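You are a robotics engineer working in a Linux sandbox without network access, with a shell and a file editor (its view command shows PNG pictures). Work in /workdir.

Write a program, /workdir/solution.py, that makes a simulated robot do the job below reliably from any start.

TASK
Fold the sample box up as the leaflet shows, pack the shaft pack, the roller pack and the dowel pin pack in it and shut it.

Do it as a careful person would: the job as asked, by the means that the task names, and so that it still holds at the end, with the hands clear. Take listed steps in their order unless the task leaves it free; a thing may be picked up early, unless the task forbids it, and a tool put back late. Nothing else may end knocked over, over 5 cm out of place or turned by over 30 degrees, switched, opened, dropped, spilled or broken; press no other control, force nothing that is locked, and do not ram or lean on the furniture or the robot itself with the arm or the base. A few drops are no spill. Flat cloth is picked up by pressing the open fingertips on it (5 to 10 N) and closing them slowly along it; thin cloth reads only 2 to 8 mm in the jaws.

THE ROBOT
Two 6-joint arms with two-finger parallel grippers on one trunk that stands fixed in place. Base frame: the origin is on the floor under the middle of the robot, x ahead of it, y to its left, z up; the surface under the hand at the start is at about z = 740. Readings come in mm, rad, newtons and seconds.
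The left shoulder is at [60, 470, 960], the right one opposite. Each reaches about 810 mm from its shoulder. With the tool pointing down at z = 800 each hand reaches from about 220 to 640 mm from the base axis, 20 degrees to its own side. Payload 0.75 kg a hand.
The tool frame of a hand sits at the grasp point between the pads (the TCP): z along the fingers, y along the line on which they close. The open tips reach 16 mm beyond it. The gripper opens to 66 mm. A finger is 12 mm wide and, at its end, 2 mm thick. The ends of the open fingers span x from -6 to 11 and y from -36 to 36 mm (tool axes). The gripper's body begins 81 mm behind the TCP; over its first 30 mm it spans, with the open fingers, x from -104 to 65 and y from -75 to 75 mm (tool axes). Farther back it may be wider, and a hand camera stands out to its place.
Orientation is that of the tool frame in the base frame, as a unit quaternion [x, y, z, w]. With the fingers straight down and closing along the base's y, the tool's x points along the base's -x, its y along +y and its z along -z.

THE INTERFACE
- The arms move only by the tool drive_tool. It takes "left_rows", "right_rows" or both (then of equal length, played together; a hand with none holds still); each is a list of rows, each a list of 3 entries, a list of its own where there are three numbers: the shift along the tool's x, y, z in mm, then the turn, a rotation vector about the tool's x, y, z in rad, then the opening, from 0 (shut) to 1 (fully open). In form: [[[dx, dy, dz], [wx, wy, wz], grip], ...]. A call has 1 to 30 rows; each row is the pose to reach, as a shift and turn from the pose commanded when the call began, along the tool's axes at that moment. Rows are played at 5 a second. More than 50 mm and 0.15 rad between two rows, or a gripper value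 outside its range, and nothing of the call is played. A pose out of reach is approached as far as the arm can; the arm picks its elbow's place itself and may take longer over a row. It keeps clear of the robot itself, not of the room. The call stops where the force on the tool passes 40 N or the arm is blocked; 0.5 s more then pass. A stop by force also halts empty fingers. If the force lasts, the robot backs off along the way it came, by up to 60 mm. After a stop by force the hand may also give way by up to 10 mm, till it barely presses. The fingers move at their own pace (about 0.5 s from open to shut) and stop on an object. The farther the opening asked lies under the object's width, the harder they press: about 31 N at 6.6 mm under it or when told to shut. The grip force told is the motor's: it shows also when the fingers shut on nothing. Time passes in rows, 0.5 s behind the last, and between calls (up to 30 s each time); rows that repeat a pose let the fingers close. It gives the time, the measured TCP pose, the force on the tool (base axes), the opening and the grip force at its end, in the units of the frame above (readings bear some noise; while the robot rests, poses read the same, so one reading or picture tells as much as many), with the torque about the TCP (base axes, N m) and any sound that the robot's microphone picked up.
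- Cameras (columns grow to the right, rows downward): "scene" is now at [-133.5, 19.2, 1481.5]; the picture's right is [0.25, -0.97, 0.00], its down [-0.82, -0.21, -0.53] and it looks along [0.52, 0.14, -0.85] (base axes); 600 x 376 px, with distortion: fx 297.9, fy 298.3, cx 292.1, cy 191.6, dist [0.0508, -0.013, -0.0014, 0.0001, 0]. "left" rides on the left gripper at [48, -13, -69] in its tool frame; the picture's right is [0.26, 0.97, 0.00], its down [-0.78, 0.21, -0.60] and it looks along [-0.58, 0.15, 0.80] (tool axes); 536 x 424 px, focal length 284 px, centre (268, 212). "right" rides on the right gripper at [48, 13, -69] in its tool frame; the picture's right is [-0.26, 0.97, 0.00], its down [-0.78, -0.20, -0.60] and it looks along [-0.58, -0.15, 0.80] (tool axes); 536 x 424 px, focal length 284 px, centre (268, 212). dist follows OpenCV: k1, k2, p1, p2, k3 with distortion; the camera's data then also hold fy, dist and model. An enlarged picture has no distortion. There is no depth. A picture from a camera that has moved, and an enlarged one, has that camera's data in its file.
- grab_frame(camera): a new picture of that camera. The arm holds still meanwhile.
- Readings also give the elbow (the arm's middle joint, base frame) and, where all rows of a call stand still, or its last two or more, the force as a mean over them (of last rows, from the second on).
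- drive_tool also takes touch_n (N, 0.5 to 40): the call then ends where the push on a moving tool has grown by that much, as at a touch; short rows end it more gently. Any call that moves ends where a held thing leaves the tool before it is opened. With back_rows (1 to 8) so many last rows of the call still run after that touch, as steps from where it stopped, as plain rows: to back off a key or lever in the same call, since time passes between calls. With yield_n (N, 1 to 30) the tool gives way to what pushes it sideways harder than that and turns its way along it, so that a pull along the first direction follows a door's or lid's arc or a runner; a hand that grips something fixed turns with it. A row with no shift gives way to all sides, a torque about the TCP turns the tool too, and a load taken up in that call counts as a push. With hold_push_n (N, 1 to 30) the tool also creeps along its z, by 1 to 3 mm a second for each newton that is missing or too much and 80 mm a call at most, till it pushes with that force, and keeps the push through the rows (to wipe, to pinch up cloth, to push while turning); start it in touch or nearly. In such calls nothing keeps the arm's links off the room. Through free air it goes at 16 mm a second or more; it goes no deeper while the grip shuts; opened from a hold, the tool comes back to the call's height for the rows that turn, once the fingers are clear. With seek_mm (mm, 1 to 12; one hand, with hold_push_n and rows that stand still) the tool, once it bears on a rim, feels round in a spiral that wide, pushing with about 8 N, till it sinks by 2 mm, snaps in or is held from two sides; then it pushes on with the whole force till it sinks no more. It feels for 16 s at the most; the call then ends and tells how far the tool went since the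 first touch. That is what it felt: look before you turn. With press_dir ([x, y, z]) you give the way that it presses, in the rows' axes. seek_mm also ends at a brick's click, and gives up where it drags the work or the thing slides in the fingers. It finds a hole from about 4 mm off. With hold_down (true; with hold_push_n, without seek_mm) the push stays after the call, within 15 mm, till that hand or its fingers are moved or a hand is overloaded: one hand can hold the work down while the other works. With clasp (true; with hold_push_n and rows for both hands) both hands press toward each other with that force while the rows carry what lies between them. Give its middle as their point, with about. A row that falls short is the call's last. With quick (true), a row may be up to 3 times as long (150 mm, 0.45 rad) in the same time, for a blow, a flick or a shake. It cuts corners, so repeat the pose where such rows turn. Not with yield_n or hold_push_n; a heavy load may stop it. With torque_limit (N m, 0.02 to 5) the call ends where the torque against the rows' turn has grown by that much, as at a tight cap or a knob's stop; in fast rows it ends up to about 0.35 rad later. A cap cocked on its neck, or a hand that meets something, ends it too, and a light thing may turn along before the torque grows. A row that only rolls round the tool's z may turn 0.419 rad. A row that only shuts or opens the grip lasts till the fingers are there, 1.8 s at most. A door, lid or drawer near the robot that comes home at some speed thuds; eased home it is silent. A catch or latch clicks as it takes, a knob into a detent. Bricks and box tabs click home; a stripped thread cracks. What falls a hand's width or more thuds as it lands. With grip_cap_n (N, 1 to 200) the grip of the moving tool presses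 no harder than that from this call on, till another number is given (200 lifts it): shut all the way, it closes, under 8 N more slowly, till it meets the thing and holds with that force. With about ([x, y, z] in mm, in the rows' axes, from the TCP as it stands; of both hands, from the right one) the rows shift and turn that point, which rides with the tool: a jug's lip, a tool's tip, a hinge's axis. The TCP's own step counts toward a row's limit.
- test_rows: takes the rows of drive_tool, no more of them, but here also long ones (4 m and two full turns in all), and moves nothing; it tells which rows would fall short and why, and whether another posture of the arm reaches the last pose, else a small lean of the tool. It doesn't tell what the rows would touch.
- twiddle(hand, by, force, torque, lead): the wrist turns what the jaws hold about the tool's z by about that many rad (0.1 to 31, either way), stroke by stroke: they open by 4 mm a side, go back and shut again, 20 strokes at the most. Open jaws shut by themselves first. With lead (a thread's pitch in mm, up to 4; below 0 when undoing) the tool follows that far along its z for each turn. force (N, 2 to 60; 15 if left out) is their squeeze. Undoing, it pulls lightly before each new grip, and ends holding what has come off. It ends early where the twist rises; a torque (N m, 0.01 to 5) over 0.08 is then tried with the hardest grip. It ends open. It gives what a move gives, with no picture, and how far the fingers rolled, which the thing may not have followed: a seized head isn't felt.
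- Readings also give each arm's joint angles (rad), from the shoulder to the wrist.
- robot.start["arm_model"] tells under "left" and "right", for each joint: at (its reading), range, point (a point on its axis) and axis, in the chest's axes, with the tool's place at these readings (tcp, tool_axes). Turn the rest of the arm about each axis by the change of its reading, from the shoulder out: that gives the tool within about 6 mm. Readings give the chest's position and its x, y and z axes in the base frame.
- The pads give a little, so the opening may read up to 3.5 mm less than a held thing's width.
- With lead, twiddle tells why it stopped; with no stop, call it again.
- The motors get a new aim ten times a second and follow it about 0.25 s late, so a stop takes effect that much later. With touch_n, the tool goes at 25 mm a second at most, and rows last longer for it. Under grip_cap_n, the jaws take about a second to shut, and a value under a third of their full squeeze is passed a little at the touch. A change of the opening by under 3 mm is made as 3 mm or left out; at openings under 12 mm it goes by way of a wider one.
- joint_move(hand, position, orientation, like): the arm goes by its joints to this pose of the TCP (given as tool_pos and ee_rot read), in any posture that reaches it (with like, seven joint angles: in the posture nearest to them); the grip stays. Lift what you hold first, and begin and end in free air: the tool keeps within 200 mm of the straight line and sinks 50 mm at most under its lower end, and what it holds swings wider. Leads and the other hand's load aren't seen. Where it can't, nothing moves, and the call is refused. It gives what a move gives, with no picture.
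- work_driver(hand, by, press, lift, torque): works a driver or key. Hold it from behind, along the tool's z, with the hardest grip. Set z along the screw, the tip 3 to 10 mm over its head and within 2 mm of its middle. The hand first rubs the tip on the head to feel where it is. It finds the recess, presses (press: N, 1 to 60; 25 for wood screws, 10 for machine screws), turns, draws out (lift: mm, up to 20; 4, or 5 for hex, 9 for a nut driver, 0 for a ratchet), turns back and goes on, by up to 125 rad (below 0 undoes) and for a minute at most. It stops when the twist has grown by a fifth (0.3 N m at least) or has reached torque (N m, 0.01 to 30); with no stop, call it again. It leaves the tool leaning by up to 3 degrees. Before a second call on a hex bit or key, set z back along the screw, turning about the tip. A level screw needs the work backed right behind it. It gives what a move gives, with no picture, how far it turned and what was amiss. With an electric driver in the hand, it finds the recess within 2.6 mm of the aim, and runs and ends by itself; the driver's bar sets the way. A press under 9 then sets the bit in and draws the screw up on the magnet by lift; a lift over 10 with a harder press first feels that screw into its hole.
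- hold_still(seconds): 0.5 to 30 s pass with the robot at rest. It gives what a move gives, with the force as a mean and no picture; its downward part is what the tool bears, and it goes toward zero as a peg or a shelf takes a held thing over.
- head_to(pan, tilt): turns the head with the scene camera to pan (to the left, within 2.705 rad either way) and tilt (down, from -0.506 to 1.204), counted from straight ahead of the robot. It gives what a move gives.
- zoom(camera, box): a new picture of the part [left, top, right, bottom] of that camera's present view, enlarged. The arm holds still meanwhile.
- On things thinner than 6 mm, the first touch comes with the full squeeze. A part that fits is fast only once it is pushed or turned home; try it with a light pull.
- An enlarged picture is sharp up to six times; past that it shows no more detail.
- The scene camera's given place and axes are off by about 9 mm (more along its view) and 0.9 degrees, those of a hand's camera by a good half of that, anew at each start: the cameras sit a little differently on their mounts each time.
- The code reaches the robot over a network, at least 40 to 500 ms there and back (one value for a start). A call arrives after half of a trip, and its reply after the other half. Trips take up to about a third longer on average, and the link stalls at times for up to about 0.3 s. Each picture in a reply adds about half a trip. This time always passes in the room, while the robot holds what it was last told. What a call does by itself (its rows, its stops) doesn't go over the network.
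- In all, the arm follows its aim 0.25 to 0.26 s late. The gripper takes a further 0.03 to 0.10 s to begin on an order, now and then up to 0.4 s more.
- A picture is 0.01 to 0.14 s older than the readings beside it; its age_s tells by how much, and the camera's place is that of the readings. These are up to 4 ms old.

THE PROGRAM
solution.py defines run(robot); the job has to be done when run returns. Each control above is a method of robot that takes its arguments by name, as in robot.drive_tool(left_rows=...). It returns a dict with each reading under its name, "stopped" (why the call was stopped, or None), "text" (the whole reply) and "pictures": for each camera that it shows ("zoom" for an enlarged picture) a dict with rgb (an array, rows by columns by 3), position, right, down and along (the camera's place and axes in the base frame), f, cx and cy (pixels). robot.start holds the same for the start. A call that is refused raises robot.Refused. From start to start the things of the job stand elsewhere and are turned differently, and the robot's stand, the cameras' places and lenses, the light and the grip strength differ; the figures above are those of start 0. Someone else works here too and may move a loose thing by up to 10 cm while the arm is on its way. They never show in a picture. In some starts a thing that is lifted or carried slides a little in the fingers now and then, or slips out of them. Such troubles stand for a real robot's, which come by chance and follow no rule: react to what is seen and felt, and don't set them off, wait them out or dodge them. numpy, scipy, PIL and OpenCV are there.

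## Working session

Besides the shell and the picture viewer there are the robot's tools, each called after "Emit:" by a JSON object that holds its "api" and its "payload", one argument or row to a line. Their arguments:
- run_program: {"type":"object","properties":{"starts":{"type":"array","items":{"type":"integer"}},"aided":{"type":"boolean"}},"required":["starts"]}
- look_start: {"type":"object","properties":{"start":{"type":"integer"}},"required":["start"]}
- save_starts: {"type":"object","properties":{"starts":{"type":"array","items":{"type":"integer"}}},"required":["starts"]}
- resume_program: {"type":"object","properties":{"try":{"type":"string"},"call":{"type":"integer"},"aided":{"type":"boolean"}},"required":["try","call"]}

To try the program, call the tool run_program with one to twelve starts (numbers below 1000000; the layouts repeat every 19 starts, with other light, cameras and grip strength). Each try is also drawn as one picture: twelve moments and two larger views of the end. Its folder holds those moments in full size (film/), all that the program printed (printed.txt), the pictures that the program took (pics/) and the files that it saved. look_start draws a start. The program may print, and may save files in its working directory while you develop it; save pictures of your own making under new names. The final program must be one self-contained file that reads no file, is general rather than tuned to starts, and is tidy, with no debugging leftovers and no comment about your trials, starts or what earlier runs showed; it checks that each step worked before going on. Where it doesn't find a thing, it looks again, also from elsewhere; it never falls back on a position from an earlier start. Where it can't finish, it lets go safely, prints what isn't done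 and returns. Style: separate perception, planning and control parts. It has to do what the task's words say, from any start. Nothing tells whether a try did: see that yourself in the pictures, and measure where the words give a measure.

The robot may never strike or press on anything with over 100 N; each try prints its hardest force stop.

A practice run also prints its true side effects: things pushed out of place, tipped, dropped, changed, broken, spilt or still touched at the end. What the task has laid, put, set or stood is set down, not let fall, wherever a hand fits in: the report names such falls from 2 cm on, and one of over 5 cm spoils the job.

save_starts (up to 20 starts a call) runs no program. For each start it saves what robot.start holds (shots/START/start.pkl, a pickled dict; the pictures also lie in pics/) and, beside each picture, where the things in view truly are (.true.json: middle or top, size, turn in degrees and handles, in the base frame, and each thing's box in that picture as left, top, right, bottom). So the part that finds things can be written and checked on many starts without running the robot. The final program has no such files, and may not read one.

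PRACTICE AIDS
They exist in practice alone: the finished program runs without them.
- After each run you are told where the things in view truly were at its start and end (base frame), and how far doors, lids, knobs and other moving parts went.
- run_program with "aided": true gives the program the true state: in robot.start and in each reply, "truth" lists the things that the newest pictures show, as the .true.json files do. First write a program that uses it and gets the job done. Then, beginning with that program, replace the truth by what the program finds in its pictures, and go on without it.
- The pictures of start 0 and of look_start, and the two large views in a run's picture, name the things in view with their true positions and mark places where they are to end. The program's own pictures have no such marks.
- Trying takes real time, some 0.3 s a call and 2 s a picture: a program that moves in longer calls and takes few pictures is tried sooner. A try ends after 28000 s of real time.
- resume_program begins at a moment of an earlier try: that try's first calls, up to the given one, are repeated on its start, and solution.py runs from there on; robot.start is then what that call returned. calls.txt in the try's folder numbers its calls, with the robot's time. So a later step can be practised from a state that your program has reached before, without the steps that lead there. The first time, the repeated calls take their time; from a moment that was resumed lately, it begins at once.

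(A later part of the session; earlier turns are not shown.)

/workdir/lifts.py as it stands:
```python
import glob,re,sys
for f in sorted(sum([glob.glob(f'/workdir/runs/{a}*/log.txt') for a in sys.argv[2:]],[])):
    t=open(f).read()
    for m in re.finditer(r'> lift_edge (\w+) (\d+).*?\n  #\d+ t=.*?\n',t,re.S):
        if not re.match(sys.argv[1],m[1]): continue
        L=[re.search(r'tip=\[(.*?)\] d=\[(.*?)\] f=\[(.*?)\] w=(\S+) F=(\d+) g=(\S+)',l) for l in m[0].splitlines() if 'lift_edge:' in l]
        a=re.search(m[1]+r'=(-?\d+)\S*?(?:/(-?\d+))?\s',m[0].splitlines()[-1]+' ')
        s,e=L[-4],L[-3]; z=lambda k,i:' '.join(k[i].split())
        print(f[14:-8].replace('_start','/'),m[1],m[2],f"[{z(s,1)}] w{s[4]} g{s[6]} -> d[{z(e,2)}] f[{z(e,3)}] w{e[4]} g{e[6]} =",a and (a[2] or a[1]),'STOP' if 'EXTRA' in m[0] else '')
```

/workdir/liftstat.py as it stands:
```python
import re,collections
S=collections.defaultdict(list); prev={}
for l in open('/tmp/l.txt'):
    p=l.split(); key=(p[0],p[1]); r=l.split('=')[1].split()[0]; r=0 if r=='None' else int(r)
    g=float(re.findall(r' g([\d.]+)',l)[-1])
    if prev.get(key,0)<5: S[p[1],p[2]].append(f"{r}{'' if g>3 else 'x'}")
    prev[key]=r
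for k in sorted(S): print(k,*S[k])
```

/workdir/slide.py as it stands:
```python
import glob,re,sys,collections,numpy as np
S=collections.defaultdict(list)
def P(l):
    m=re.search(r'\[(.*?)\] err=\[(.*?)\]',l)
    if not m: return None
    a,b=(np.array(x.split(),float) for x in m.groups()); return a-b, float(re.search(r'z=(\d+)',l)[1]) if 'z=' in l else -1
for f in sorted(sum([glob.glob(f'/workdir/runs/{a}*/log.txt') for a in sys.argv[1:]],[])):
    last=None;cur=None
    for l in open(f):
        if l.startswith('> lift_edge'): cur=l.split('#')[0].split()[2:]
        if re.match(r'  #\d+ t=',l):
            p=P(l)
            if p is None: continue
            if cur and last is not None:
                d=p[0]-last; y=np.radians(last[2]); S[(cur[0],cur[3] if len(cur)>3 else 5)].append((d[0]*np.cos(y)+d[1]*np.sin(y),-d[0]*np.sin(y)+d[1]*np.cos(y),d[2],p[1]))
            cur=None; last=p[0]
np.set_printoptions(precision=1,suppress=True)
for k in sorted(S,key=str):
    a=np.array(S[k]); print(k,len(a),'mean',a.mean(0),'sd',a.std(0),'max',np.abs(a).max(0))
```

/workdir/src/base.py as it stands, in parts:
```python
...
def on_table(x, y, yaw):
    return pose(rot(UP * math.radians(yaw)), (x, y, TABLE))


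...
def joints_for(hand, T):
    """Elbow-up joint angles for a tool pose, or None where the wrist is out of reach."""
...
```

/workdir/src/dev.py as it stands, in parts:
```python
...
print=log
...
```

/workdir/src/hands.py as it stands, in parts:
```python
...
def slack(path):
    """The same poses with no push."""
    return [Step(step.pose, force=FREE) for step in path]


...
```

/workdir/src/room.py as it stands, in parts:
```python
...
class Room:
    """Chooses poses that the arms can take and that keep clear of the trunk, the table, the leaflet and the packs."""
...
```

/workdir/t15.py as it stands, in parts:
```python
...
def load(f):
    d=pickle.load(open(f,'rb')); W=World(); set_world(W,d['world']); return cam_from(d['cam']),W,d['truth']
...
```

```bash
cd /workdir && ./sm 69 | cut -c1-220 | head -60; python3 lifts.py . 069 > /tmp/l.txt; python3 liftstat.py; python3 slide.py 069; grep -n "^  #.*front=\|^> \|EXTRA" runs/069_start60/log.txt | awk -F: '$1>330' | sed -e 's/err=\[[^]]*\]//' -e 's/ear[A-Z]*=[^ ]* *//g' | cut -c1-200 | head -90
```

```text
## start39: drag:7 take_pack:6 l.wingR:4 lower_pack:6 
 EXTRA 204 ['stopped in row 27 (left hand): force at 42 N 
 EXTRA 206 ['stopped in row 3 (left hand): force at 40 N 
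 EXTRA 344 [('heard', 'click, click'), 'stopped in row 2 (left hand): force at 40 N 
 EXTRA 611 ['stopped in row 19 (right hand): the held thing left the tool
END 1058.3 [404.0, -85.0, 741.0] -2.0 0 
== checkpoint shut call 621 t=1058.3
## start43: carry:4 drag:6 take_pack:7 lower_pack:7 
 EXTRA 179 ['stopped in row 20 (left hand): force at 40 N 
 EXTRA 348 [('heard', 'click, click')]
END 963.7 [445.0, -107.0, 741.0] 10.0 0 
== checkpoint shut call 640 t=963.7
## start47: drag:5 take_pack:6 l.wingR:3 p.sideR:2 lower_pack:6 
 EXTRA 184 ['stopped in row 2 (left hand): force at 45 N 
 EXTRA 197 ['stopped in row 27 (left hand): force at 43 N 
 EXTRA 363 [('heard', 'click, click')]
 EXTRA 500 ['stopped in row 2 (left hand): force at 47 N 
END 953.2 [388.0, -69.0, 741.0] -3.0 0 
== checkpoint shut call 637 t=953.2
## start50: l.wingL:2 drag:4 l.sideR:3 take_pack:6 lower_pack:6 
 EXTRA 116 ['stopped in row 8 (left hand): force at 40 N 
 EXTRA 117 ['stopped in row 6 (left hand): force at 43 N 
Trying again, since stopped in row 6 (left hand): force at 43 N 
 EXTRA 219 ['stopped in row 20 (left hand): force at 40 N 
 EXTRA 221 ['stopped in row 3 (left hand): force at 40 N 
 EXTRA 354 [('heard', 'click, click')]
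END 989.2 [404.0, -85.0, 741.0] -1.0 0 
== checkpoint shut call 604 t=989.2
## start55: roll_front:2 drag:3 l.sideR:2 take_pack:6 l.wingR:2 lower_pack:6 
 EXTRA 183 ['stopped in row 27 (left hand): force at 40 N 
 EXTRA 302 ['stopped in row 14 (left hand): force at 40 N 
 EXTRA 327 [('heard', 'click, click')]
END 928.0 [396.0, -75.0, 741.0] -4.0 0 
== checkpoint shut call 579 t=928.0
## start56: drag:9 l.sideR:4 take_pack:6 withdraw:2 lower_pack:6 l.sideL:2 
 EXTRA 176 ['stopped in row 7 (left hand): force at 40 N 
 EXTRA 177 ['stopped in row 6 (left hand): force at 40 N 
Trying again, since stopped in row 6 (left hand): force at 40 N 
 EXTRA 194 ['stopped in row 7 (left hand): force at 40 N 
 EXTRA 195 ['stopped in row 7 (left hand): force at 41 N 
Trying again, since stopped in row 7 (left hand): force at 41 N 
 EXTRA 289 ['stopped in row 26 (left hand): force at 40 N 
 EXTRA 291 ['stopped in row 3 (left hand): force at 40 N 
 EXTRA 438 [('heard', 'click, click')]
END 1146.0 [394.0, -84.0, 741.0] -3.0 0 
== checkpoint shut call 682 t=1146.0
## start60: tuck_flap:2 carry:10 drag:3 take_pack:7 swing_lid:2 withdraw:2 p.sideR:2 leave_lid:2 lower_pack:6 l.sideL:2 
 EXTRA 168 ['stopped in row 3 (left hand): force at 40 N 
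 EXTRA 304 [('heard', 'click, click')]
Trying again, since the box can't be brought within reach.
 EXTRA 596 ['stopped in row 17 (right hand): the held thing left the tool
Trying again, since stopped in row 17 (right hand): the held thing left the tool
 RESHAPED {'back': (89, 88), 'lid': (91, 78)}
 #659 t=967 shut:2297 right NOFIT [373.5 -54.3 4.8] err=[-2.5 -5.3 -1.2] front=90/38 top=85/41 inner=95/66 back=84 lid=76/74 flap=88~3/82 wi
 #662 t=967 shut:2297 right NOFIT [373.5 -54.9 4.7] err=[-2.5 -5.9 -1.3] front=90/38 top=85/41 inner=95/66 back=84 lid=76/74 flap=88~3/82 wi
 EXTRA 674 ['stopped in row 20 (right hand): the held thing left the tool
END 1009.0 [376.0, -51.0, 741.0] 6.0 0 
== checkpoint shut call 683 t=1009.0
## start62: drag:7 l.sideR:3 take_pack:6 l.wingR:3 lower_pack:6 l.sideL:2 
 NOT THERE shaft pack
('flap', '14') 17 18 19 19 20 18 19 17
('inner', '14') 14 13 14 14 12 14 14 14
('sideL', '14') 13x 18 15x 17 16 12x 10x 0 17x
('sideR', '11') 9x
('sideR', '12') 13 16 15 0x 11 12 0x 0x 12 12 -2x
('wingL', '13') 18
('wingL', '14') 20 20 22x 0x 21 21 19 21
('wingR', '10') 22
('wingR', '11') 0x 5x 16x 0x
('wingR', '12') 0x 0x 20 -1x 22 -2x 21 15x 0x 22
('flap', '5') 8 mean [0.  0.  0.  1.1] sd [0.  0.  0.  0.3] max [0. 0. 0. 2.]
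('inner', '5') 8 mean [-0.   0.1  0.   0.5] sd [0.  0.3 0.  0.5] max [0.1 1.  0.  1. ]
('sideL', '5') 9 mean [ 5.   0.7 -0.1  1.6] sd [2.4 1.  0.3 1.5] max [8. 3. 1. 5.]
('sideL', '8') 2 mean [8.  3.6 0.5 2.5] sd [4.3 1.8 0.5 0.5] max [12.3  5.4  1.   3. ]
('sideR', '8') 15 mean [-14.    0.3  -0.1   1. ] sd [2.6 0.7 0.6 1. ] max [18.2  1.3  1.   4. ]
('sideR', '9') 1 mean [-15.    0.3   0.    1. ] sd [0. 0. 0. 0.] max [15.   0.3  0.   1. ]
('wingL', '7') 8 mean [-0.   0.   0.   1.8] sd [0.  0.  0.  0.7] max [0. 0. 0. 3.]
('wingL', '8') 1 mean [0. 0. 0. 1.] sd [0. 0. 0. 0.] max [0. 0. 0. 1.]
('wingR', '5') 1 mean [0. 0. 0. 2.] sd [0. 0. 0. 0.] max [0. 0. 0. 2.]
('wingR', '8') 12 mean [-0.  -0.2  0.1  1.8] sd [0.  0.4 0.3 0.6] max [0.1 1.  1.  3. ]
('wingR', '9') 3 mean [0.  0.  0.3 1.7] sd [0.  0.  0.5 0.5] max [0. 0. 1. 2.]
331:  #349 t=532 lift:2172 left s=0.85 n=122 z=2 [399.    1.1   1. ]  front=90 top=85/88 inner=95/91 flap=19 sideR=89 sideL=89 
332:> raise_back #349 t=532
339:  #359 t=555 raise_back:2245 left s=0.86 n=99 z=2 [398.7   2.    1.2]  front=90 top=85/88 inner=95/91 back=23 lid=-4 flap=19 sideR=89 sideL=89 
340:  #360 t=555 raise_back:2246 scene s=0.93 n=189 z=5 [399.    0.    1.3]  front=90 top=85/88 inner=95/91 back=22 lid=-3 flap=19 sideR=89 sideL=89 
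344:> hold back wall #363 t=560
347:  #368 t=567 hold:2161 left s=0.94 n=67 z=2 [400.8   0.1   1.3]  base=25 front=90 top=85/88 inner=95/91 back=0/24 flap=19 sideR=89 sideL=89 
348:> lift_edge wingR 12 2.9 8 #368 t=567
359:  #381 t=586 lift:2172 left s=0.94 n=66 z=2 [401.1  -0.4   1.5]  base=25 front=90 top=85/88 inner=95/91 back=0/24 flap=19 sideR=89 wingR=15~2 sideL=89 
360:> push_over wingR 166.66666666666669 #381 t=586
371:  #394 t=604 bend:2188 left s=0.91 n=68 z=3 [400.4   0.9   1.2]  base=25 front=90 top=85/88 inner=95/91 back=0/24 flap=19 sideR=89 wingR=91 sideL=89 
372:> lift_edge wingL 14 2.9 7 #394 t=604
380:  #404 t=620 lift:2172 left s=0.97 n=45 z=1 [399.2   0.2   1.3]  base=25 front=90 top=85/88 inner=95/91 back=0/24 flap=19 sideR=89 wingR=91 sideL=89 wingL=19~3
381:> push_over wingL 166.66666666666669 #404 t=620
389:  #414 t=636 bend:2188 left s=0.96 n=41 z=0 [399.3   0.2   1.1]  base=25 front=90 top=85/88 inner=95/91 back=0/24 flap=19 sideR=89 wingR=91 sideL=89 wingL=96~5/92
390:> push_over flap 121.73913043478262 #414 t=636
398:  #424 t=652 bend:2188 left s=0.93 n=71 z=3 [399.    0.8   1.2]  base=25 front=90 top=85/88 inner=95/91 back=0/24 flap=65~5 sideR=89 wingR=91 sideL=89 wingL=90~2/92
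403:  #431 t=661 stow:2267 right s=0.94 n=115 z=4 [398.7   0.4   1.2]  front=90 top=85/88 inner=95/91 back=27 lid=-2~2 flap=65~5 sideR=89 wingR=91 sideL=89 wingL=90/92
405:> carry [ 373.5  -52.4  740.  -172.4    0. ] #431 t=661
413:  #441 t=675 bring:2151 scene s=0.88 n=216 z=12 [373.6 -51.2   7.5]  front=90 top=85 inner=95 back=25 flap=60/65 sideR=89 wingR=91 sideL=89 wingL=90
414:  #442 t=675 bring:2152 right s=0.92 n=108 z=3 [373.5 -51.5   7.5]  front=90 top=85 inner=95 back=25 flap=60/65 sideR=89 wingR=91 sideL=89 wingL=90
416:> carry [ 373.9  -51.7  740.  -175.3    0. ] #442 t=675
422:  #450 t=688 bring:2151 scene s=0.88 n=212 z=4 [373.1 -53.3   5.6]  front=90 top=85 inner=95 back=24 flap=60/65 sideR=89 wingR=91 sideL=89 wingL=90
423:  #451 t=688 bring:2152 right s=0.92 n=114 z=3 [372.9 -53.7   5.6]  front=90 top=85 inner=95 back=24 flap=60/65 sideR=89 wingR=91 sideL=89 wingL=90
424:> carry [ 373.9  -51.7  740.  -175.3    0. ] #451 t=688
430:  #459 t=701 bring:2151 scene s=0.88 n=221 z=3 [372.5 -53.7   5.4]  front=90 top=85/82 inner=95/98 back=24 flap=60/65 sideR=89 wingR=91 sideL=89 wingL=90
431:  #460 t=701 bring:2152 right s=0.92 n=111 z=2 [372.5 -53.9   5.5]  front=90 top=85/82 inner=95/98 back=24 flap=60/65 sideR=89 wingR=91 sideL=89 wingL=89
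432:> carry [ 373.9  -51.7  740.  -175.3    0. ] #460 t=701
438:  #468 t=714 bring:2151 scene s=0.89 n=230 z=2 [372.5 -53.7   5.5]  front=90 top=85/80 inner=95/99 back=24 flap=60/65 sideR=89 wingR=91 sideL=89 wingL=89
439:  #469 t=714 bring:2152 right s=0.91 n=114 z=2 [372.4 -54.    5.5]  front=90 top=85/80 inner=95/99 back=24 flap=60/65 sideR=89 wingR=91 sideL=89 wingL=89
440:> carry [ 373.9  -51.7  740.  -175.3    0. ] #469 t=714
446:  #477 t=726 bring:2151 scene s=0.89 n=227 z=1 [373.  -54.1   5.4]  front=90 top=85/78 inner=95/101 back=24 flap=61/65 sideR=89 wingR=91 sideL=89 wingL=89
447:  #478 t=726 bring:2152 right s=0.92 n=111 z=3 [372.8 -54.5   5.4]  front=90 top=85/78 inner=95/101 back=24 flap=61/65 sideR=89 wingR=91 sideL=89 wingL=89
448:> carry [ 373.9  -51.7  740.  -175.3    0. ] #478 t=726
455:  #487 t=740 bring:2151 scene s=0.89 n=227 z=2 [373.8 -51.3   5.3]  front=90 top=85/76 inner=95/103 back=24 flap=61/65 sideR=89 wingR=91 sideL=89 wingL=89
456:  #488 t=740 bring:2152 right s=0.92 n=110 z=2 [373.7 -51.6   5.3]  front=90 top=85/76 inner=95/103 back=24 flap=61/65 sideR=89 wingR=91 sideL=89 wingL=89
457:> carry [ 373.9  -51.7  740.  -175.3    0. ] #488 t=740
463:  #496 t=752 bring:2151 scene s=0.89 n=238 z=2 [373.3 -52.2   5.4]  front=90 top=85/75 inner=95/104 back=24 flap=61/65 sideR=89 wingR=91 sideL=89 wingL=89
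464:  #497 t=752 bring:2152 right s=0.91 n=114 z=1 [373.2 -52.5   5.4]  front=90 top=85/75 inner=95/104 back=24 flap=61/65 sideR=89 wingR=91 sideL=89 wingL=89
465:> carry [ 373.9  -51.7  740.  -175.3    0. ] #497 t=752
471:  #505 t=765 bring:2151 scene s=0.89 n=239 z=1 [373.2 -52.8   5.4]  front=90 top=85/73 inner=95/106 back=24 flap=61/65 sideR=89 wingR=91 sideL=89 wingL=89
472:  #506 t=765 bring:2152 right s=0.92 n=116 z=2 [373.1 -53.1   5.4]  front=90 top=85/73 inner=95/106 back=24 flap=61/65 sideR=89 wingR=91 sideL=89 wingL=89
474:> withdraw #506 t=765
479:  #515 t=774 find_box:843 scene s=0.89 n=238 z=1 [373.2 -52.9   5.4]  front=90 top=85 inner=95 back=23 flap=61/65 sideR=89 wingR=91 sideL=89 wingL=89
483:  #518 t=779 stow:2267 right s=0.91 n=122 z=7 [373.  -52.7   5.3]  front=90 top=85/73 inner=95/106 back=23 lid=-0 flap=61 sideR=89 wingR=91 sideL=89 wingL=89/92
485:> carry [ 373.4  -52.1  740.  -175.4    0. ] #518 t=779
491:  #526 t=791 bring:2151 scene s=0.89 n=235 z=2 [373.2 -54.    5.4]  front=90 top=85/72 inner=95/107 back=23 flap=61/65 sideR=89 wingR=91 sideL=89 wingL=89/92
492:  #527 t=791 bring:2152 right s=0.92 n=115 z=2 [373.1 -54.5   5.4]  front=90 top=85/72 inner=95/107 back=23 flap=61/65 sideR=89 wingR=91 sideL=89 wingL=89/92
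493:> carry [ 373.4  -52.1  740.  -175.4    0. ] #527 t=791
499:  #535 t=804 bring:2151 scene s=0.79 n=211 z=31 [373.3 -53.6   4.4]  front=90/52 top=85/44 inner=95/74 back=23/26 flap=61/65 sideR=89 wingR=91 sideL=89 wingL=89/92
500:  #536 t=804 bring:2152 right s=0.85 n=114 z=6 [373.1 -54.1   4.5]  front=90/52 top=85/44 inner=95/74 back=24/26 flap=61/65 sideR=89 wingR=91 sideL=89 wingL=89/92
504:> take_pack [ 478.4 -273.1  765.1   -0.2    0. ] [ 478.4 -273.1  765.1   -0.2    0. ] 24.0 76 #541 t=808
511:  #547 t=821 move_pack:2114 scene s=0.75 n=162 z=18 [373.1 -53.9   4.4]  front=90/52 top=85/44 inner=95/74 back=24/26 flap=61 sideR=89 wingR=91 sideL=89 wingL=89
512:> lower_pack [369.5  -8.2 768.1   4.5   0. ] 76 #547 t=821
523:  #559 t=834 stow:2267 right s=0.91 n=118 z=28 [373.1 -54.7   4.5]  front=90/52 top=85/44 inner=95/74 back=24/26 flap=61 sideR=89 wingR=91 sideL=89 wingL=89/92
525:  #562 t=835 stow:2267 right s=0.92 n=115 z=19 [373.1 -55.2   4.5]  front=90/52 top=85/44 inner=95/74 back=24/26 flap=61 sideR=89 wingR=91 sideL=89 wingL=89/92
529:> take_pack [ 354.7 -304.1  766.6   90.2    0. ] [ 354.7 -304.1  766.6   90.2    0. ] 30.0 76 #567 t=839
536:  #573 t=850 move_pack:2114 scene s=0.83 n=161 z=10 [373.1 -55.    4.5]  front=90/52 top=85/44 inner=95/74 back=24 flap=61 sideR=89 wingR=91 sideL=89 wingL=89/92
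537:> lower_pack [339.3 -72.  769.7  94.5   0. ] 76 #573 t=850
548:  #585 t=862 stow:2267 right s=0.92 n=115 z=11 [373.1 -55.3   4.5]  front=90/52 top=85/44 inner=95/74 back=24 flap=61 sideR=89 wingR=91 sideL=89 wingL=90/92
549:  #587 t=863 stow:2267 right s=0.91 n=116 z=9 [373.1 -55.5   4.6]  front=90/52 top=85/44 inner=95/74 back=24 flap=61 sideR=89 wingR=91 sideL=89 wingL=90/92
553:> take_pack [ 276.5 -284.1  763.6    1.2    0. ] [ 276.5 -284.1  763.6    1.2    0. ] 44.0 76 #592 t=868
558:   EXTRA 596 ['stopped in row 17 (right hand): the held thing left the tool; the commanded pose is now the measured one']
561:> withdraw #596 t=879
566:  #605 t=888 find_box:843 scene s=0.81 n=211 z=1 [373.4 -53.6   4.7]  front=90 top=85 inner=95 back=25 lid=1 flap=61/65 sideR=89 wingR=91 sideL=89 wingL=90
570:  #608 t=894 stow:2267 right s=0.69 n=88 z=4 [373.  -53.7   4.7]  front=90/37 top=85/47 inner=95/77 back=25 lid=1 flap=61 sideR=89 wingR=91 sideL=89 wingL=90/92
577:> take_pack [ 357.1 -242.3  763.6   39.4    0. ] [ 357.1 -242.3  763.6   39.4    0. ] 44.0 76 #616 t=900
584:  #622 t=912 move_pack:2114 scene s=0.81 n=191 z=1 [373.1 -53.7   4.6]  front=90/37 top=85/47 inner=95/77 back=25 lid=1 flap=62 sideR=89 wingR=91 sideL=89 wingL=90
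585:> lower_pack [404.1 -65.3 766.6  94.7   0. ] 76 #622 t=912
596:  #634 t=924 stow:2267 right s=0.71 n=88 z=3 [373.  -53.7   4.6]  front=90/37 top=85/47 inner=95/77 back=25 flap=62 sideR=89 wingR=91 sideL=89 wingL=90/92
598:  #636 t=925 shut:2297 right s=0.71 n=86 z=3 [372.9 -53.8   4.6]  front=90/37 top=85/47 inner=95/77 back=25 flap=62/65 sideR=89 wingR=91 sideL=89 wingL=90
599:> swing_lid #636 t=925
603:  #642 t=940 shut:2302 scene s=0.65 n=85 z=1 [373.3 -53.4   4.9]  front=90 top=85/46 inner=95/76 back=89 lid=57/55 flap=62/65 sideR=89 wingR=91 sideL=89 wingL=90/92
604:> tuck_flap #642 t=940
614:> leave_lid #652 t=957
618:  #657 t=965 shut:2307 scene s=0.77 n=99 z=8 [373.5 -54.3   4.8]  front=90 top=85 inner=95 back=84 lid=76 flap=88~3 sideR=89 wingR=91 sideL=89 wingL=90
619:  #659 t=967 shut:2297 right NOFIT [373.5 -54.3   4.8]  front=90/38 top=85/41 inner=95/66 back=84 lid=76/74 flap=88~3/82 sideR=89 wingR=91 sideL=89 wingL=90/92
620:  #661 t=967 find_box:843 scene s=0.81 n=112 z=2 [373.5 -54.9   4.7]  front=90/38 top=85/41 inner=95/66 back=84 lid=76/74 flap=88~3/82 sideR=89 wingR=91 sideL=89 wingL=90/92
621:  #662 t=967 shut:2297 right NOFIT [373.5 -54.9   4.7]  front=90/38 top=85/41 inner=95/66 back=84 lid=76/74 flap=88~3/82 sideR=89 wingR=91 sideL=89 wingL=90/92
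622:> swing_lid #662 t=967
626:  #668 t=984 shut:2302 scene s=0.62 n=75 z=23 [373.4 -54.6   4.8]  front=90/40 top=85/40 inner=95/67 back=93/90 lid=54/57 flap=74/69 sideR=89 wingR=91 sideL=89 wingL=90/92
627:> tuck_flap #668 t=984
632:   EXTRA 674 ['stopped in row 20 (right hand): the held thing left the tool; the commanded pose is now the measured one']
638:> leave_lid #678 t=1001
641:  #683 t=1009 shut:2307 scene s=0.59 n=60 z=1 [373.4 -54.8   4.7]  front=90 top=85 inner=95 back=89~7 lid=91~7 flap=88~3 sideR=89 wingR=91 sideL=89 wingL=90
```

View /workdir/runs/069_start60/film.png

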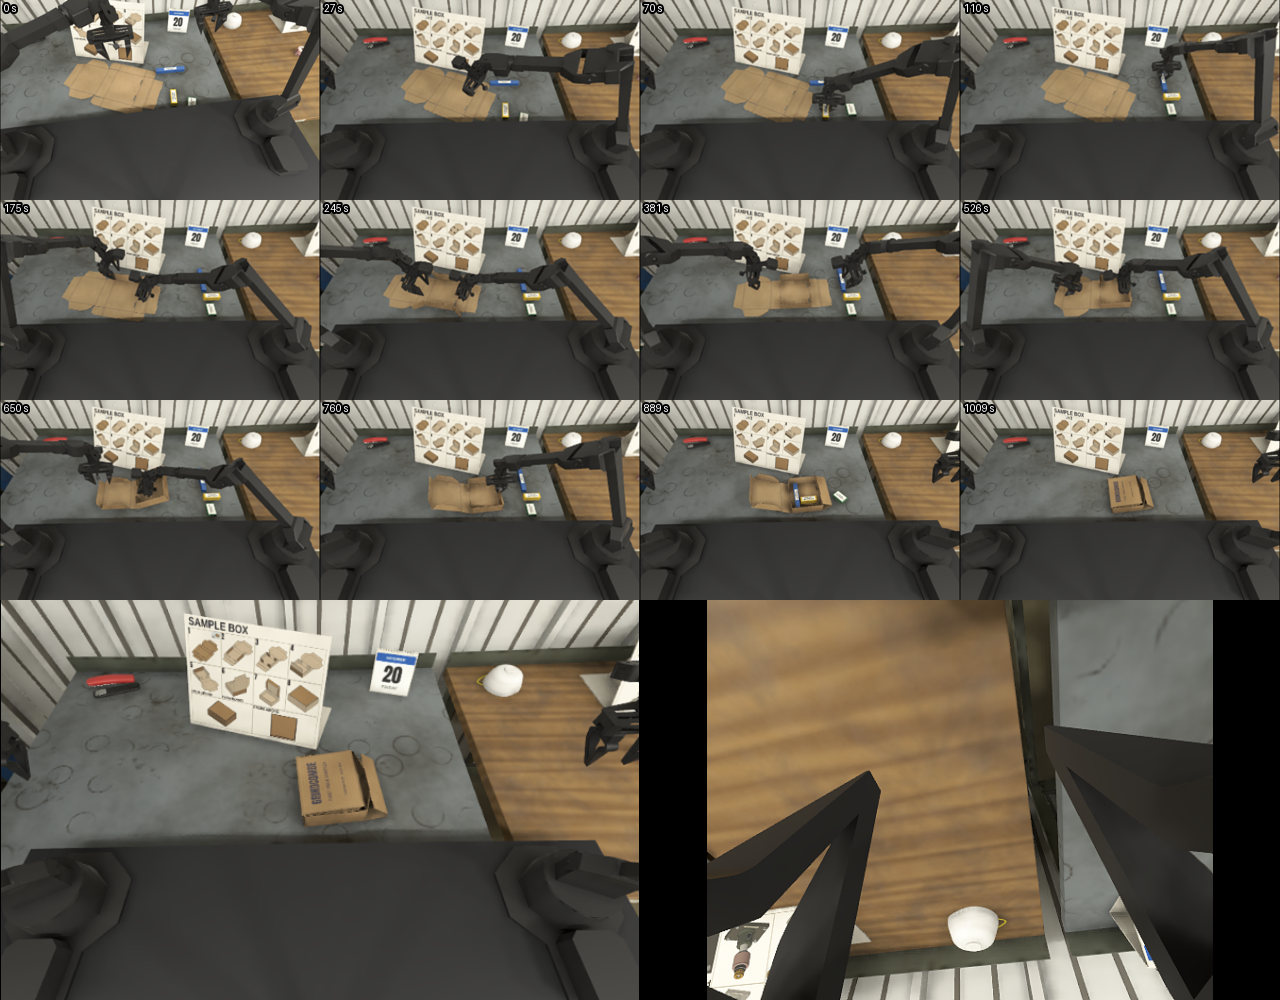

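```bash
cd /workdir && grep -n "stand \[\|room" runs/069_start60/log.txt | cut -c1-200; cat src/room.py; sed -n '/^def probes/,$p' src/plan.py
```

```text
2:  room [652. 388. 540.  -8.] -444.0
16:  room [664. 376. 540. -20.] -456.0
79:  stand [402.6 164.5 -11.2] ['sideR', 'sideL', 'back ears'] 16
182:  stand [399.1  45.9  -0.2] ['front ears'] 16
226:  stand [394.2  -3.4   2.3] ['front'] 8
404:  stand [373.5 -52.4   7.6] ['packs'] 16
415:  stand [373.9 -51.7   4.7] ['lid'] 48
484:  stand [373.4 -52.1   4.6] ['lid'] 48


def surface(corners, count):
    """Points all over a six-sided body, its corners in the order that cuboid gives."""
    t = np.linspace(0, 1, count)
    grid = np.array([(a, b, c) for a in t for b in t for c in t if {a, b, c} & {0, 1}])
    weights = np.prod(np.where(cuboid(0, 1, 0, 1, 0, 1) > 0, grid[:, None], 1 - grid[:, None]), axis=2)
    return weights @ corners


def finger_points(opening):
    corners = np.vstack([finger_corners(side, opening)[:12] for side in (1, -1)]).reshape(2, 3, 4, 3)
    return np.vstack([(1 - t) * corners[:, k] + t * corners[:, k + 1] for k in (0, 1) for t in np.linspace(0, 1, 8)]).reshape(-1, 3)


BODY_POINTS = np.vstack([surface(body, 3) for body in HAND_BODY])
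BODY_SKIN = np.vstack([surface(body, 8) for body in HAND_BODY])
OPEN_FINGERS = finger_points(OPEN)


def grasps(pack):
    """Ways to take a pack across its width, the plainest first: the tool's pose in its frame before and after the jaws have squared it."""
    ways = itertools.product(range(-48, 49, 8), (0, 10, -10, 20, -20), (0, 12, -12, 24, -24))
    for lean, cross, skew in sorted(ways, key=lambda way: np.abs(way) @ (1, 2.5, 1.5)):
        yield [tool_at(UP * (0.38 * pack.size[2] + abs(cross) / 4), rot(X_AXIS * math.radians(cross)) @ aim(a, lean)) for a in (skew, 0)]


def footprint(pack, spare=0):
    """A pack's outline with room for the fingers, as OpenCV's turned rectangle."""
    return tuple(pack.pose[:2, 3]), (pack.size[0] + 6 + spare, pack.size[1] + 22 + spare), yaw_of(pack.pose)


class Room:
    """Chooses poses that the arms can take and that keep clear of the trunk, the table, the leaflet and the packs."""

    def __init__(self, world):
        self.world, self.stages = world, stage_poses()

    def off_leaflet(self, points):
        """Distance of the nearest point from the leaflet, which leans back from its foot."""
        if self.world.leaflet is None:
            return np.inf
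        a, b = self.world.leaflet
        along = unit(b - a)
        spots = points[:, :2] - (a + b) / 2
        ahead = spots @ (along[::-1] * [1, -1]) + 0.6 * (points[:, 2] - TABLE)
        return float(np.maximum(ahead, np.abs(spots @ along) - np.linalg.norm(b - a) / 2 - 15).min())

    def slack(self, hand, T, loaded=False):
        """About how many mm a pose lies inside all limits; negative beyond one."""
        reach = (572 if loaded else 590) - stretch_of(hand, T)
        q = joints_for(hand, T)
        if q is None:
            return min(reach, -30.0)
        q = q - self.world.joint_error(hand, q)
        joints = 200 * min((q - LIMITS[:, 0]).min(), (LIMITS[:, 1] - q).min()) - (14 if loaded else 6)
        body, as_read = apply(T, BODY_POINTS), apply(forward(hand, q)[0], BODY_POINTS)
        trunk = min(body[:, 0].min() - 150, np.maximum(as_read[:, 0] - (192 if loaded else 182), as_read[:, 2] - 880).min())
        wrist = 200 * min(2.6 - abs(q[5]), q[4] - 0.25)
        leaflet = self.off_leaflet(np.vstack([body, apply(T, [(0, y, TIP) for y in (-38, 38)])])) - 8
        return min(reach, joints, wrist, trunk, leaflet)

    def first(self, hand, poses, enough=5.0):
        """The first of these poses that the hand can take with ease, else the best of them."""
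        return max(poses, key=lambda T: min(self.slack(hand, T), enough))

    def view(self, hand, target, R, height):
        """A pose from which the hand's camera sees the target; the tool leans and rises as far as it has to."""
        axis = np.cross(unit((target - SHOULDER[hand]) * (1, 1, 0)), UP)
        leans = [rot(axis * math.radians(a)) for a in (0, 10, -10, 20, -20, 30, -30, 40)]
        return self.first(hand, [view_pose(hand, target, lean @ R, height + more) for lean in leans for more in (0, 40)])

    def survey_view(self, hand, swing, tilt, roll, stretch):
        """A view of the blank with the wrist about this far out. The swing counts from the arm's own direction."""
        poses = []
        for u, v in itertools.product((-40, 40), (-110, -30, 50, 130)):
            target = self.world.at(u, v)
            R = aim(bearing(target - SHOULDER[hand]) - SIDE[hand] * swing, tilt, -SIDE[hand] * roll)
            poses.append(self.view(hand, target, R, 205))
        return self.first(hand, sorted(poses, key=lambda T: abs(stretch_of(hand, T) - stretch)), 50)

    def pack_view(self, pack, lengthwise):
        """A view of a pack between the right hand's fingers, along its length or straight out from the shoulder."""
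        middle = pack.pose[:3, 3]
        radial = bearing(middle - SHOULDER["right"])
        return self.view("right", middle, aim(radial + lengthwise * ((yaw_of(pack.pose) - radial + 90) % 180 - 90), -14), 220)

    def lookouts(self, hand):
        """Poses from which the hand's camera sees its own half of the table."""
        targets = [np.array([x, -SIDE[hand] * y, TABLE]) for y in (300, 80) for x in (250, 480)]
        return [self.view(hand, target, aim(bearing(target - SHOULDER[hand]), -14), 270) for target in targets]

    def way_round(self, hand, start, end):
        """Poses from one to the other at an even height, on which the wrist turns the way that its joints allow."""
        first, last = joints_for(hand, start), joints_for(hand, end)
        if first is None or last is None:
            raise Stopped(f"the {hand} hand can't reach that far")
        return [pose(forward(hand, first + (last - first) * t)[0][:3, :3], blend(start, end, t)[:3, 3]) for t in np.linspace(0, 1, 7)[1:]]

    def lane(self):
        """The packs wait to the right of this y."""
        return max(-260.0, self.world.table_end + 58)

    def ease(self, box, stages):
        """The least slack in these stages of the work with the box at this pose."""
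        card = np.vstack([apply(box @ frame, PANELS[name].corners) for name, frame in fold(self.world.angles()).items()])
        poses = [(hand, box @ T, loaded) for stage in stages for hand, T, loaded in self.stages[stage]]
        fingers = np.vstack([apply(T, OPEN_FINGERS) for _, T, _ in poses])
        packs = [1.5 * pack.distance(fingers).min() - 6 for pack in self.world.packs.values() if pack.pose[1, 3] < self.lane() + 8]
        return min(card[:, 1].min() - self.lane() - 10, self.off_leaflet(card) - 8, *packs, *(self.slack(*p) for p in poses))

    def stand(self, stages):
        """Where the box should lie for the first of these stages and as many of the next as can be had there; also gives those."""
        best, served = None, stages[:1]
        for count in range(1, len(stages) + 1):
            def cost(p):
                box = on_table(*p)
                mm, angle = gap(box, self.world.box())
                return 0.01 * (mm + 150 * angle) - min(self.ease(box, stages[:count]), 16)

            start = np.array([380.0, 0.0, 0.0]) if best is None else best
            found = downhill(cost, start, (25, 40, 6), xatol=1.0, fatol=0.2).x
            if best is not None and self.ease(on_table(*found), stages[:count]) < 8:
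                break
            best, served = found, stages[:count]
        return on_table(*best), served

    def drag_grips(self, start, goal):
        """Where the hands press on the blank (box frame) to drag it; the right one is left out where it can't follow."""
        def best(hand, grips):
            top = (-np.inf, None)
            for G in grips:
                merit = min(self.slack(hand, start @ G), self.slack(hand, goal @ G), 5)
                if merit > top[0]:
                    points = apply(G, np.vstack([OPEN_FINGERS, BODY_SKIN]))
                    top = max(top, (min(merit, card_distance(points[points[:, 2] > 20], self.world.angles()) - 10), G), key=lambda t: t[0])
            return top

        flat = self.world.angle("front") < 5 and self.world.angle("inner") < 20
        front, rear, tilts = (-140, 190, (22, 32, 42)) if flat else (30, 262, (10, 20))
        spots = itertools.product(tilts, (90, 65, 40), (0, 35, -35))
        slack, right = best("right", [pressing((u, front, CARD), aim(azimuth, tilt)) for tilt, azimuth, u in spots])
        spots = itertools.product([rear] if slack >= 0 else [60, 112], (0, 15, 30), (0, 25, -25, 50, -50))
        _, left = best("left", [pressing((u, v, CARD), aim(-90, tilt)) for v, tilt, u in spots])
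        return dict(left=left, right=right) if slack >= 0 else dict(left=left)

    def clearance(self, T, opening, name):
        """How far the hand stays from the table, the card and the packs other than the named one."""
        W, points = self.world, apply(T, np.vstack([finger_points(opening), BODY_SKIN]))
        packs = [pack.distance(points).min() - 3 for other, pack in W.packs.items() if other != name]
        return min([points[:, 2].min() - TABLE, card_distance(apply(inv(W.box()), points), W.angles())] + packs)

    def draw_in(self, name, take):
        """The least slide toward the shoulder after which a pack can be lifted; None where something is in the way."""
        W, pack = self.world, self.world.packs[name]
        if can_lift("right", take):
            return np.zeros(3)
        inward = bearing(SHOULDER["right"] - take[:3, 3])
        held = np.vstack([surface(pack.corners(), 8), apply(take, finger_points(pack.size[1]))])
        for slide in (mm * heading(inward + off) for mm in range(15, 166, 15) for off in (0, 25, -25, 50, -50)):
            if can_lift("right", shift(slide) @ take) and take[1, 3] + slide[1] > W.table_end + 22:
                swept = np.vstack([held + t * slide for t in (0.25, 0.5, 0.75, 1)])
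                gaps = [other.distance(swept).min() for other in W.packs.values() if other is not pack]
                if min(card_distance(apply(inv(W.box()), swept), W.angles()), *gaps) > 3:
                    return slide
        return None

    def transfer(self, name, goal, lifted):
        """How to move a pack: the tool poses for taking, lifting and setting it down, and the opening to come down with; or None."""
        def handiest(poses):
            return self.first("right", sorted(poses, key=lambda T: T[:3, 0] @ (T[:3, 3] - SHOULDER["right"])), 12)

        pack, best = self.world.packs[name], (-np.inf, None)
        for G, squared in grasps(pack):
            take = handiest(pack.pose @ G @ turn(UP, flip) for flip in (0, 180))
            puts = [goal @ turn(UP, flip) @ squared @ inv(pack.pose @ G) @ take for flip in (0, 180)]
            put = handiest(puts) if lifted else min(puts, key=lambda T: gap(T, take)[1])
            slack = min(self.slack("right", take) - 6, self.slack("right", put))
            if slack < max(best[0], -5):
                continue
            slack = min(slack, self.clearance(put, pack.size[1] + 8, name))
            slide = self.draw_in(name, take) if lifted else np.zeros(3)
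            if slide is None:
                slack, slide = min(slack, -4), np.zeros(3)
            for opening in np.minimum(pack.size[1] + np.array([42, 24, 14]), OPEN):
                way = (take, shift(slide) @ take, put, opening)
                best = max(best, (min(slack, self.clearance(take, opening, name) - 2), way), key=lambda b: b[0])
                if best[0] >= 0:
                    return way
        return best[1] if best[0] > -5 else None

    def shove(self, name):
        """For a pack that can't be taken where it lies: a hand, and the ends of a stroke that pushes it into the right arm's reach."""
        pack = self.world.packs[name]
        middle = pack.pose[:3, 3]
        way = unit((np.array([400.0, -230.0, 0.0]) - middle) * (1, 1, 0))
        for hand, tilt in itertools.product(HANDS[::-1], (0, 15, -15, 30, -30, 42, -42, 52, 60)):
            R = aim(bearing(middle - SHOULDER[hand]) if tilt >= 0 else 0, tilt)
            starts = (pressing(middle - mm * way + 7 * UP, R) for mm in range(15, 300, 4))
            start = next(T for T in starts if pack.distance(apply(T, finger_points(0))).min() > 7)
            end = shift(70 * way) @ start
            if min(self.slack(hand, start), self.slack(hand, end), self.clearance(start, 0, name)) >= 0:
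                return hand, start, end
        raise Stopped(f"the {name} can't be reached")

    def waits_well(self, pack):
        """Whether a pack lies in the lane, where upright fingers can take it."""
        upright = [pack.pose @ tool_at(10 * UP, aim(azimuth, 0)) for azimuth in (0, 180)]
        return pack.corners()[:, 1].max() < self.lane() + 8 and max(self.slack("right", T, True) for T in upright) >= 0

    def spots(self, pack):
        """Places in the lane for a pack, the nearest first."""
        spots = []
        for yaw, (depth, breadth) in ((0, pack.size[:2]), (90, pack.size[1::-1])):
            for y in np.arange(self.lane() - breadth / 2 - 2, self.world.table_end + max(24, 0.4 * breadth), -25)[:4]:
                spots += [Pack(on_table(x, y, yaw), pack.size) for x in np.arange(max(240 + depth / 2, 280), 548, 12)]
        return sorted(filter(self.waits_well, spots), key=lambda spot: gap(spot.pose, pack.pose)[0])

    def next_to_park(self):
        """The pack to move into the lane next and its place there, such that the others will find room too; None when all wait well."""
        packs = self.world.packs
        near_first = sorted(packs, key=lambda name: np.linalg.norm(packs[name].pose[:3, 3] - SHOULDER["right"]))
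        astray = [name for name in near_first if not self.waits_well(packs[name])]
        if not astray:
            return None
        spots = {name: self.spots(pack) for name, pack in packs.items()}

        def arrange(lying, names):
            if not names:
                return []
            taken = [footprint(pack) for name, pack in lying.items() if name != names[0]]
            for spot in spots[names[0]]:
                if not any(cv2.rotatedRectangleIntersection(footprint(spot, 16), other)[0] for other in taken):
                    rest = arrange({**lying, names[0]: spot}, names[1:])
                    if rest is not None:
                        return [(names[0], spot.pose)] + rest
            return None

        for names in (astray, *itertools.permutations(near_first)):
            moves = arrange(packs, names)
            if moves:
                return moves[0]
        raise Stopped("there is no room to put the packs aside")
```

```bash
cd /workdir && sed -n '/^def stage_poses/,$p' src/plan.py; sed -n '/^def joints_for/,/^def /p' src/base.py; grep -n "LIMITS =" -A2 src/base.py; head -20 t15.py; sed -n '/^class Section/,/^def stage_poses/p' src/plan.py
```

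```text
def stage_poses():
    """For each stage of the work, the poses that the hands must be able to take: (hand, pose in the box frame, under load)."""
    box = np.eye(4)

    def along(hand, path, every):
        return [(hand, step.pose, False) for step in path[:-1:every] + path[-1:]]

    def lifting(panel):
        fork = Fork(box, panel, *LIFTS[panel])
        return [(worker(panel), T, True) for T in (fork.pose(-1, lift_anchor(fork), -1), lift_path(fork, lift_anchor(fork))[-1].pose)]

    def bending(panel, hold):
        return lifting(panel) + along("left", push_over_path(Fork(box, panel, *PUSHES[panel]), 15, 160), 9) + [(*HOLDS[hold], True)]

    def ears(names, hold):
        return [p for ear in names for path in ear_paths(box, ear, 88) for p in along(worker(ear), path, 4)] + [(*HOLDS[hold], True)]

    front, behind = Fork(box, "front", 0, 0), Section(box, BEHIND)
    rolling = curl_path(front) + knee_path(front, 27) + roll_path(Fork(box, "front", ROLL_AT, 0), 10)
    seating = [("left", seat_pose(box, -78), True), ("right", TOP_PRESS, True)]
    return {"sideR": bending("sideR", "base front"), "sideL": bending("sideL", "base front"),
            "back ears": ears(("earBL", "earBR"), "base front"), "front ears": ears(("earFL", "earFR"), "base back"),
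            "front": lifting("inner") + along("right", rolling, 3) + seating + [(*HOLDS["base back"], True)],
            "back": lifting("flap") + along("left", back_path(Fork(box, "back", 0, 0)), 3) + [(*HOLDS["tray"], True)],
            "wingR": bending("wingR", "back wall"), "wingL": bending("wingL", "back wall"), "flap": bending("flap", "back wall"),
            "packs": [("right", berth(box, name) @ tool_at(10 * UP, aim(0, 0)), True) for name in PACKS],
            "lid": along("left", swing_path(behind) + lean_path(behind, 0), 3) + along("right", tuck_path(Section(box, BEFORE)), 3)}
def joints_for(hand, T):
    """Elbow-up joint angles for a tool pose, or None where the wrist is out of reach."""
    w = T[:3, 3] - WRIST * T[:3, 2] - SHOULDER[hand]
    r, d = math.hypot(w[0], w[1]), np.linalg.norm(w)
    if not 80 < d < UPPER + FORE - 0.5:
        return None
    waist = math.atan2(w[1], w[0])
    upper = math.atan2(r, w[2]) - math.acos((UPPER ** 2 + d * d - FORE ** 2) / (2 * UPPER * d))
    fore = math.atan2(r, w[2]) + math.acos((FORE ** 2 + d * d - UPPER ** 2) / (2 * FORE * d))
    M = (rot(UP * waist) @ rot(Y_AXIS * fore)).T @ T[:3, :3]
    pitch = math.acos(np.clip(M[2, 2], -1, 1))
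    roll, twist = math.atan2(M[1, 2], M[0, 2]), math.atan2(M[2, 1], -M[2, 0])
    if abs(roll) > math.pi / 2 + 0.6:
        roll, pitch, twist = roll - math.copysign(math.pi, roll), -pitch, twist - math.copysign(math.pi, twist)
    s = SIDE[hand]
    return np.array([s * waist, upper - CRANK, fore - upper + CRANK, s * roll, pitch, s * twist])


def forward(hand, q):
108:LIMITS = np.array([[-3.054, 3.054], [-1.815, 1.2217], [0.035, 3.106], [-3.054, 3.054], [-1.832, 2.199], [-3.054, 3.054]])
109-SIDE = {"left": -1.0, "right": 1.0}
110-X_AXIS, Y_AXIS = np.array([1.0, 0.0, 0.0]), np.array([0.0, 1.0, 0.0])
from geo import *
import pickle,sys,glob
exec(open('src/dev.py').read().split('def world_state')[1].split('def wrap')[0].join(['def world_state','']))
def load(f):
    d=pickle.load(open(f,'rb')); W=World(); set_world(W,d['world']); return cam_from(d['cam']),W,d['truth']
if __name__=='__main__':
  ims=[]
  for f,name in (('runs/045_start3/d/0071.pkl','roller pack'),('runs/045_start4/d/0056.pkl','dowel pin pack'),('runs/045_start4/d/0084.pkl','roller pack')):
    cam,W,t=load(f); T=W.camera(cam); p=find_pack(cam,T,name,W.floor)
    im=cam.rgb.copy(); im[pack_colour(name,cam.balanced())&(cam.blocked==0)]=(255,0,255)
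    if p:
        cv2.polylines(im,[cv2.convexHull(np.round(cam.project(p.corners(),T)).astype(np.int32))],True,(0,255,0)); print(p.pose[:2,3]-t[name]['centre'][:2],p.match,p.seen)
    ims.append(cv2.resize(im[150:310,220:400],None,fx=2,fy=2,interpolation=cv2.INTER_NEAREST))
  cv2.imwrite('m.png',np.hstack(ims)[:,:,::-1])
class Section:
    """The hand working in an upright plane along the box's v axis, one finger above the other."""

    def __init__(self, box, end):
        self.box, self.end = box, end

    def pose(self, which, point, tilt, width):
        """Tool pose with the upper (1) or lower (-1) fingertip at (v, z), leaning in from its end of the box by tilt."""
        R = rot(-X_AXIS * self.end * math.radians(tilt)) @ aim(0, 0)
        return self.box @ tool_at((0, *point), R, self.finger(which, width))

    def finger(self, which, width):
        return np.array([0.0, -which * self.end * width / 2, TIP])

    def step(self, which, point, tilt, width, force=(0, 0)):
        return Step(self.pose(which, point, tilt, width), width, self.box[:3, :3] @ (0, *force), self.finger(which, width))


def on_lid(ajar, along, below):
    """(v, z) of a point of the lid, with the back wall upright and the lid this many degrees open."""
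    c, s = math.cos(math.radians(ajar)), math.sin(math.radians(ajar))
    return np.array([HALF_V - along * c - below * s, WALL + CARD / 2 + along * s - below * c])


def swing_path(section):
    """The shut fingers lift the lid by its far end, then slide down it and spread till the lower one holds the back wall."""
    def behind(radius, angle):
        return under(radius, angle)[::2] + (HALF_V, CARD / 2)

    path = [section.step(1, (HALF_V + 235, 22), 52, 0), section.step(1, (HALF_V + 192, 22), 52, 0)]
    rising = ((188, 18, 54), (186, 34, 58), (184, 50, 62), (178, 65, 66), (160, 78, 70), (130, 85, 72))
    path += [section.step(1, behind(r, a), tilt, 0) for r, a, tilt in rising]
    return path + [section.step(-1, (HALF_V + 14, 48), 72, 55), section.step(-1, (HALF_V + 1.5, 42), 72, OPEN, (-3, 0))]


def lean_path(section, force):
    """The hand turns about the fingertip on the back wall, so that the upper one leans the lid over."""
    return [section.step(-1, (HALF_V + 1.5, 42), tilt, OPEN, (-force, 0)) for tilt in (64, 56, 49, 43)]


TUCK = ((34, -82, 122), (29, -81, 111), (28, -70, 103), (27, -60, 97), (27, -53, 94), (20, -55, 77), (14, -58, 63), (9, -61, 62))


def lid_touch(ajar):
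    return on_lid(ajar, LID - 40, -CARD / 2)


def tuck_path(section):
    """The upper fingertip brings the lid down while the lower one keeps the flap bent well inside the front wall."""
    path = []
    for k, (ajar, *lower) in enumerate(TUCK):
        span = lid_touch(ajar) - lower
        path.append(section.step(-1, lower, math.degrees(math.atan2(span[1], span[0])), min(np.linalg.norm(span), OPEN), (float(k > 2), 0)))
    return path


# Tool poses in the box frame.
HOLDS = {"base front": ("right", pressing((0, -60, CARD), aim(90, 40))), "base back": ("left", pressing((0, 52, CARD), aim(-90, 38))),
         "tray": ("right", pressing((0, -25, CARD), aim(90, 13))), "back wall": ("right", pressing((0, 102, CARD), aim(90, 39)))}
FRONT_GRIP = tool_at((0, -78, 28), aim(0, 0))
TOP_PRESS = pressing((65, -77.5, 57), aim(90, 0))
LID_PRESS = pressing((0, -50, 53), aim(90, 0))

# Where the packs go: u, v and turn in the box frame.
BERTHS = {"shaft pack": (0, 46, 0), "roller pack": (-35, -14, 90), "dowel pin pack": (30, -14, 90)}


def berth(box, name):
    u, v, yaw = BERTHS[name]
    return box @ pose(rot(UP * math.radians(yaw)), (u, v, CARD))


def stage_poses():
```

```bash
cd /workdir && cat > t30.py <<'EOF'
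from t15 import *
cam,W,t=load('runs/069_start60/d/0460.pkl'); R=Room(W)
np.set_printoptions(precision=2,suppress=True,linewidth=200)
for yaw in (0,4.7,5.4,10,15):
    B=on_table(373,-53,yaw); print(yaw,[round(R.slack(h,B@T,l)) for h,T,l in R.stages['lid']])
B=on_table(373,-53,5.4)
for h,T,l in R.stages['lid']: print(h,joints_for(h,B@T))
EOF
python3 t30.py; grep -h "stand \[" runs/06[2-9]*/log.txt | grep -c .; for r in runs/06[2359]*; do echo -n "$(grep -c '^> carry' $r/log.txt) "; done
```

```text
0 [120, 120, 121, 89, 71, 64, 86, 120, 59, 80]
4.7 [90, 96, 105, 95, 55, 47, 84, 123, 74, 89]
5.4 [85, 92, 102, -234, 53, 45, 84, 122, 76, 91]
10 [52, 65, 86, -231, 38, 28, 81, 117, 90, 100]
15 [18, 37, -200, -229, 24, 11, 79, 110, 93, 90]
left [ 0.14  0.53  2.39  1.63  0.87 -1.29]
left [ 0.37  0.33  2.33  1.69  0.87 -1.  ]
left [ 0.63  0.4   2.11  1.97  0.87 -0.95]
left [ 0.71  0.71  1.96 -0.95 -0.94  1.97]
left [ 0.8   0.6   1.81  1.58  0.49 -0.5 ]
left [ 0.83  0.6   1.75  1.25  0.45 -0.15]
right [ 0.87  0.57  1.36 -0.03  1.24  0.79]
right [0.79 0.49 1.58 0.23 0.93 0.57]
right [ 0.66  0.49  1.82  0.86  0.67 -0.08]
right [0.74 0.52 1.7  0.43 0.75 0.36]
159
1 2 1 1 1 1 1 1 1 1 1 1 1 1 1 2 1 2 1 1 1 2 1 1 1 4 1 1 1 1 10 1 
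```

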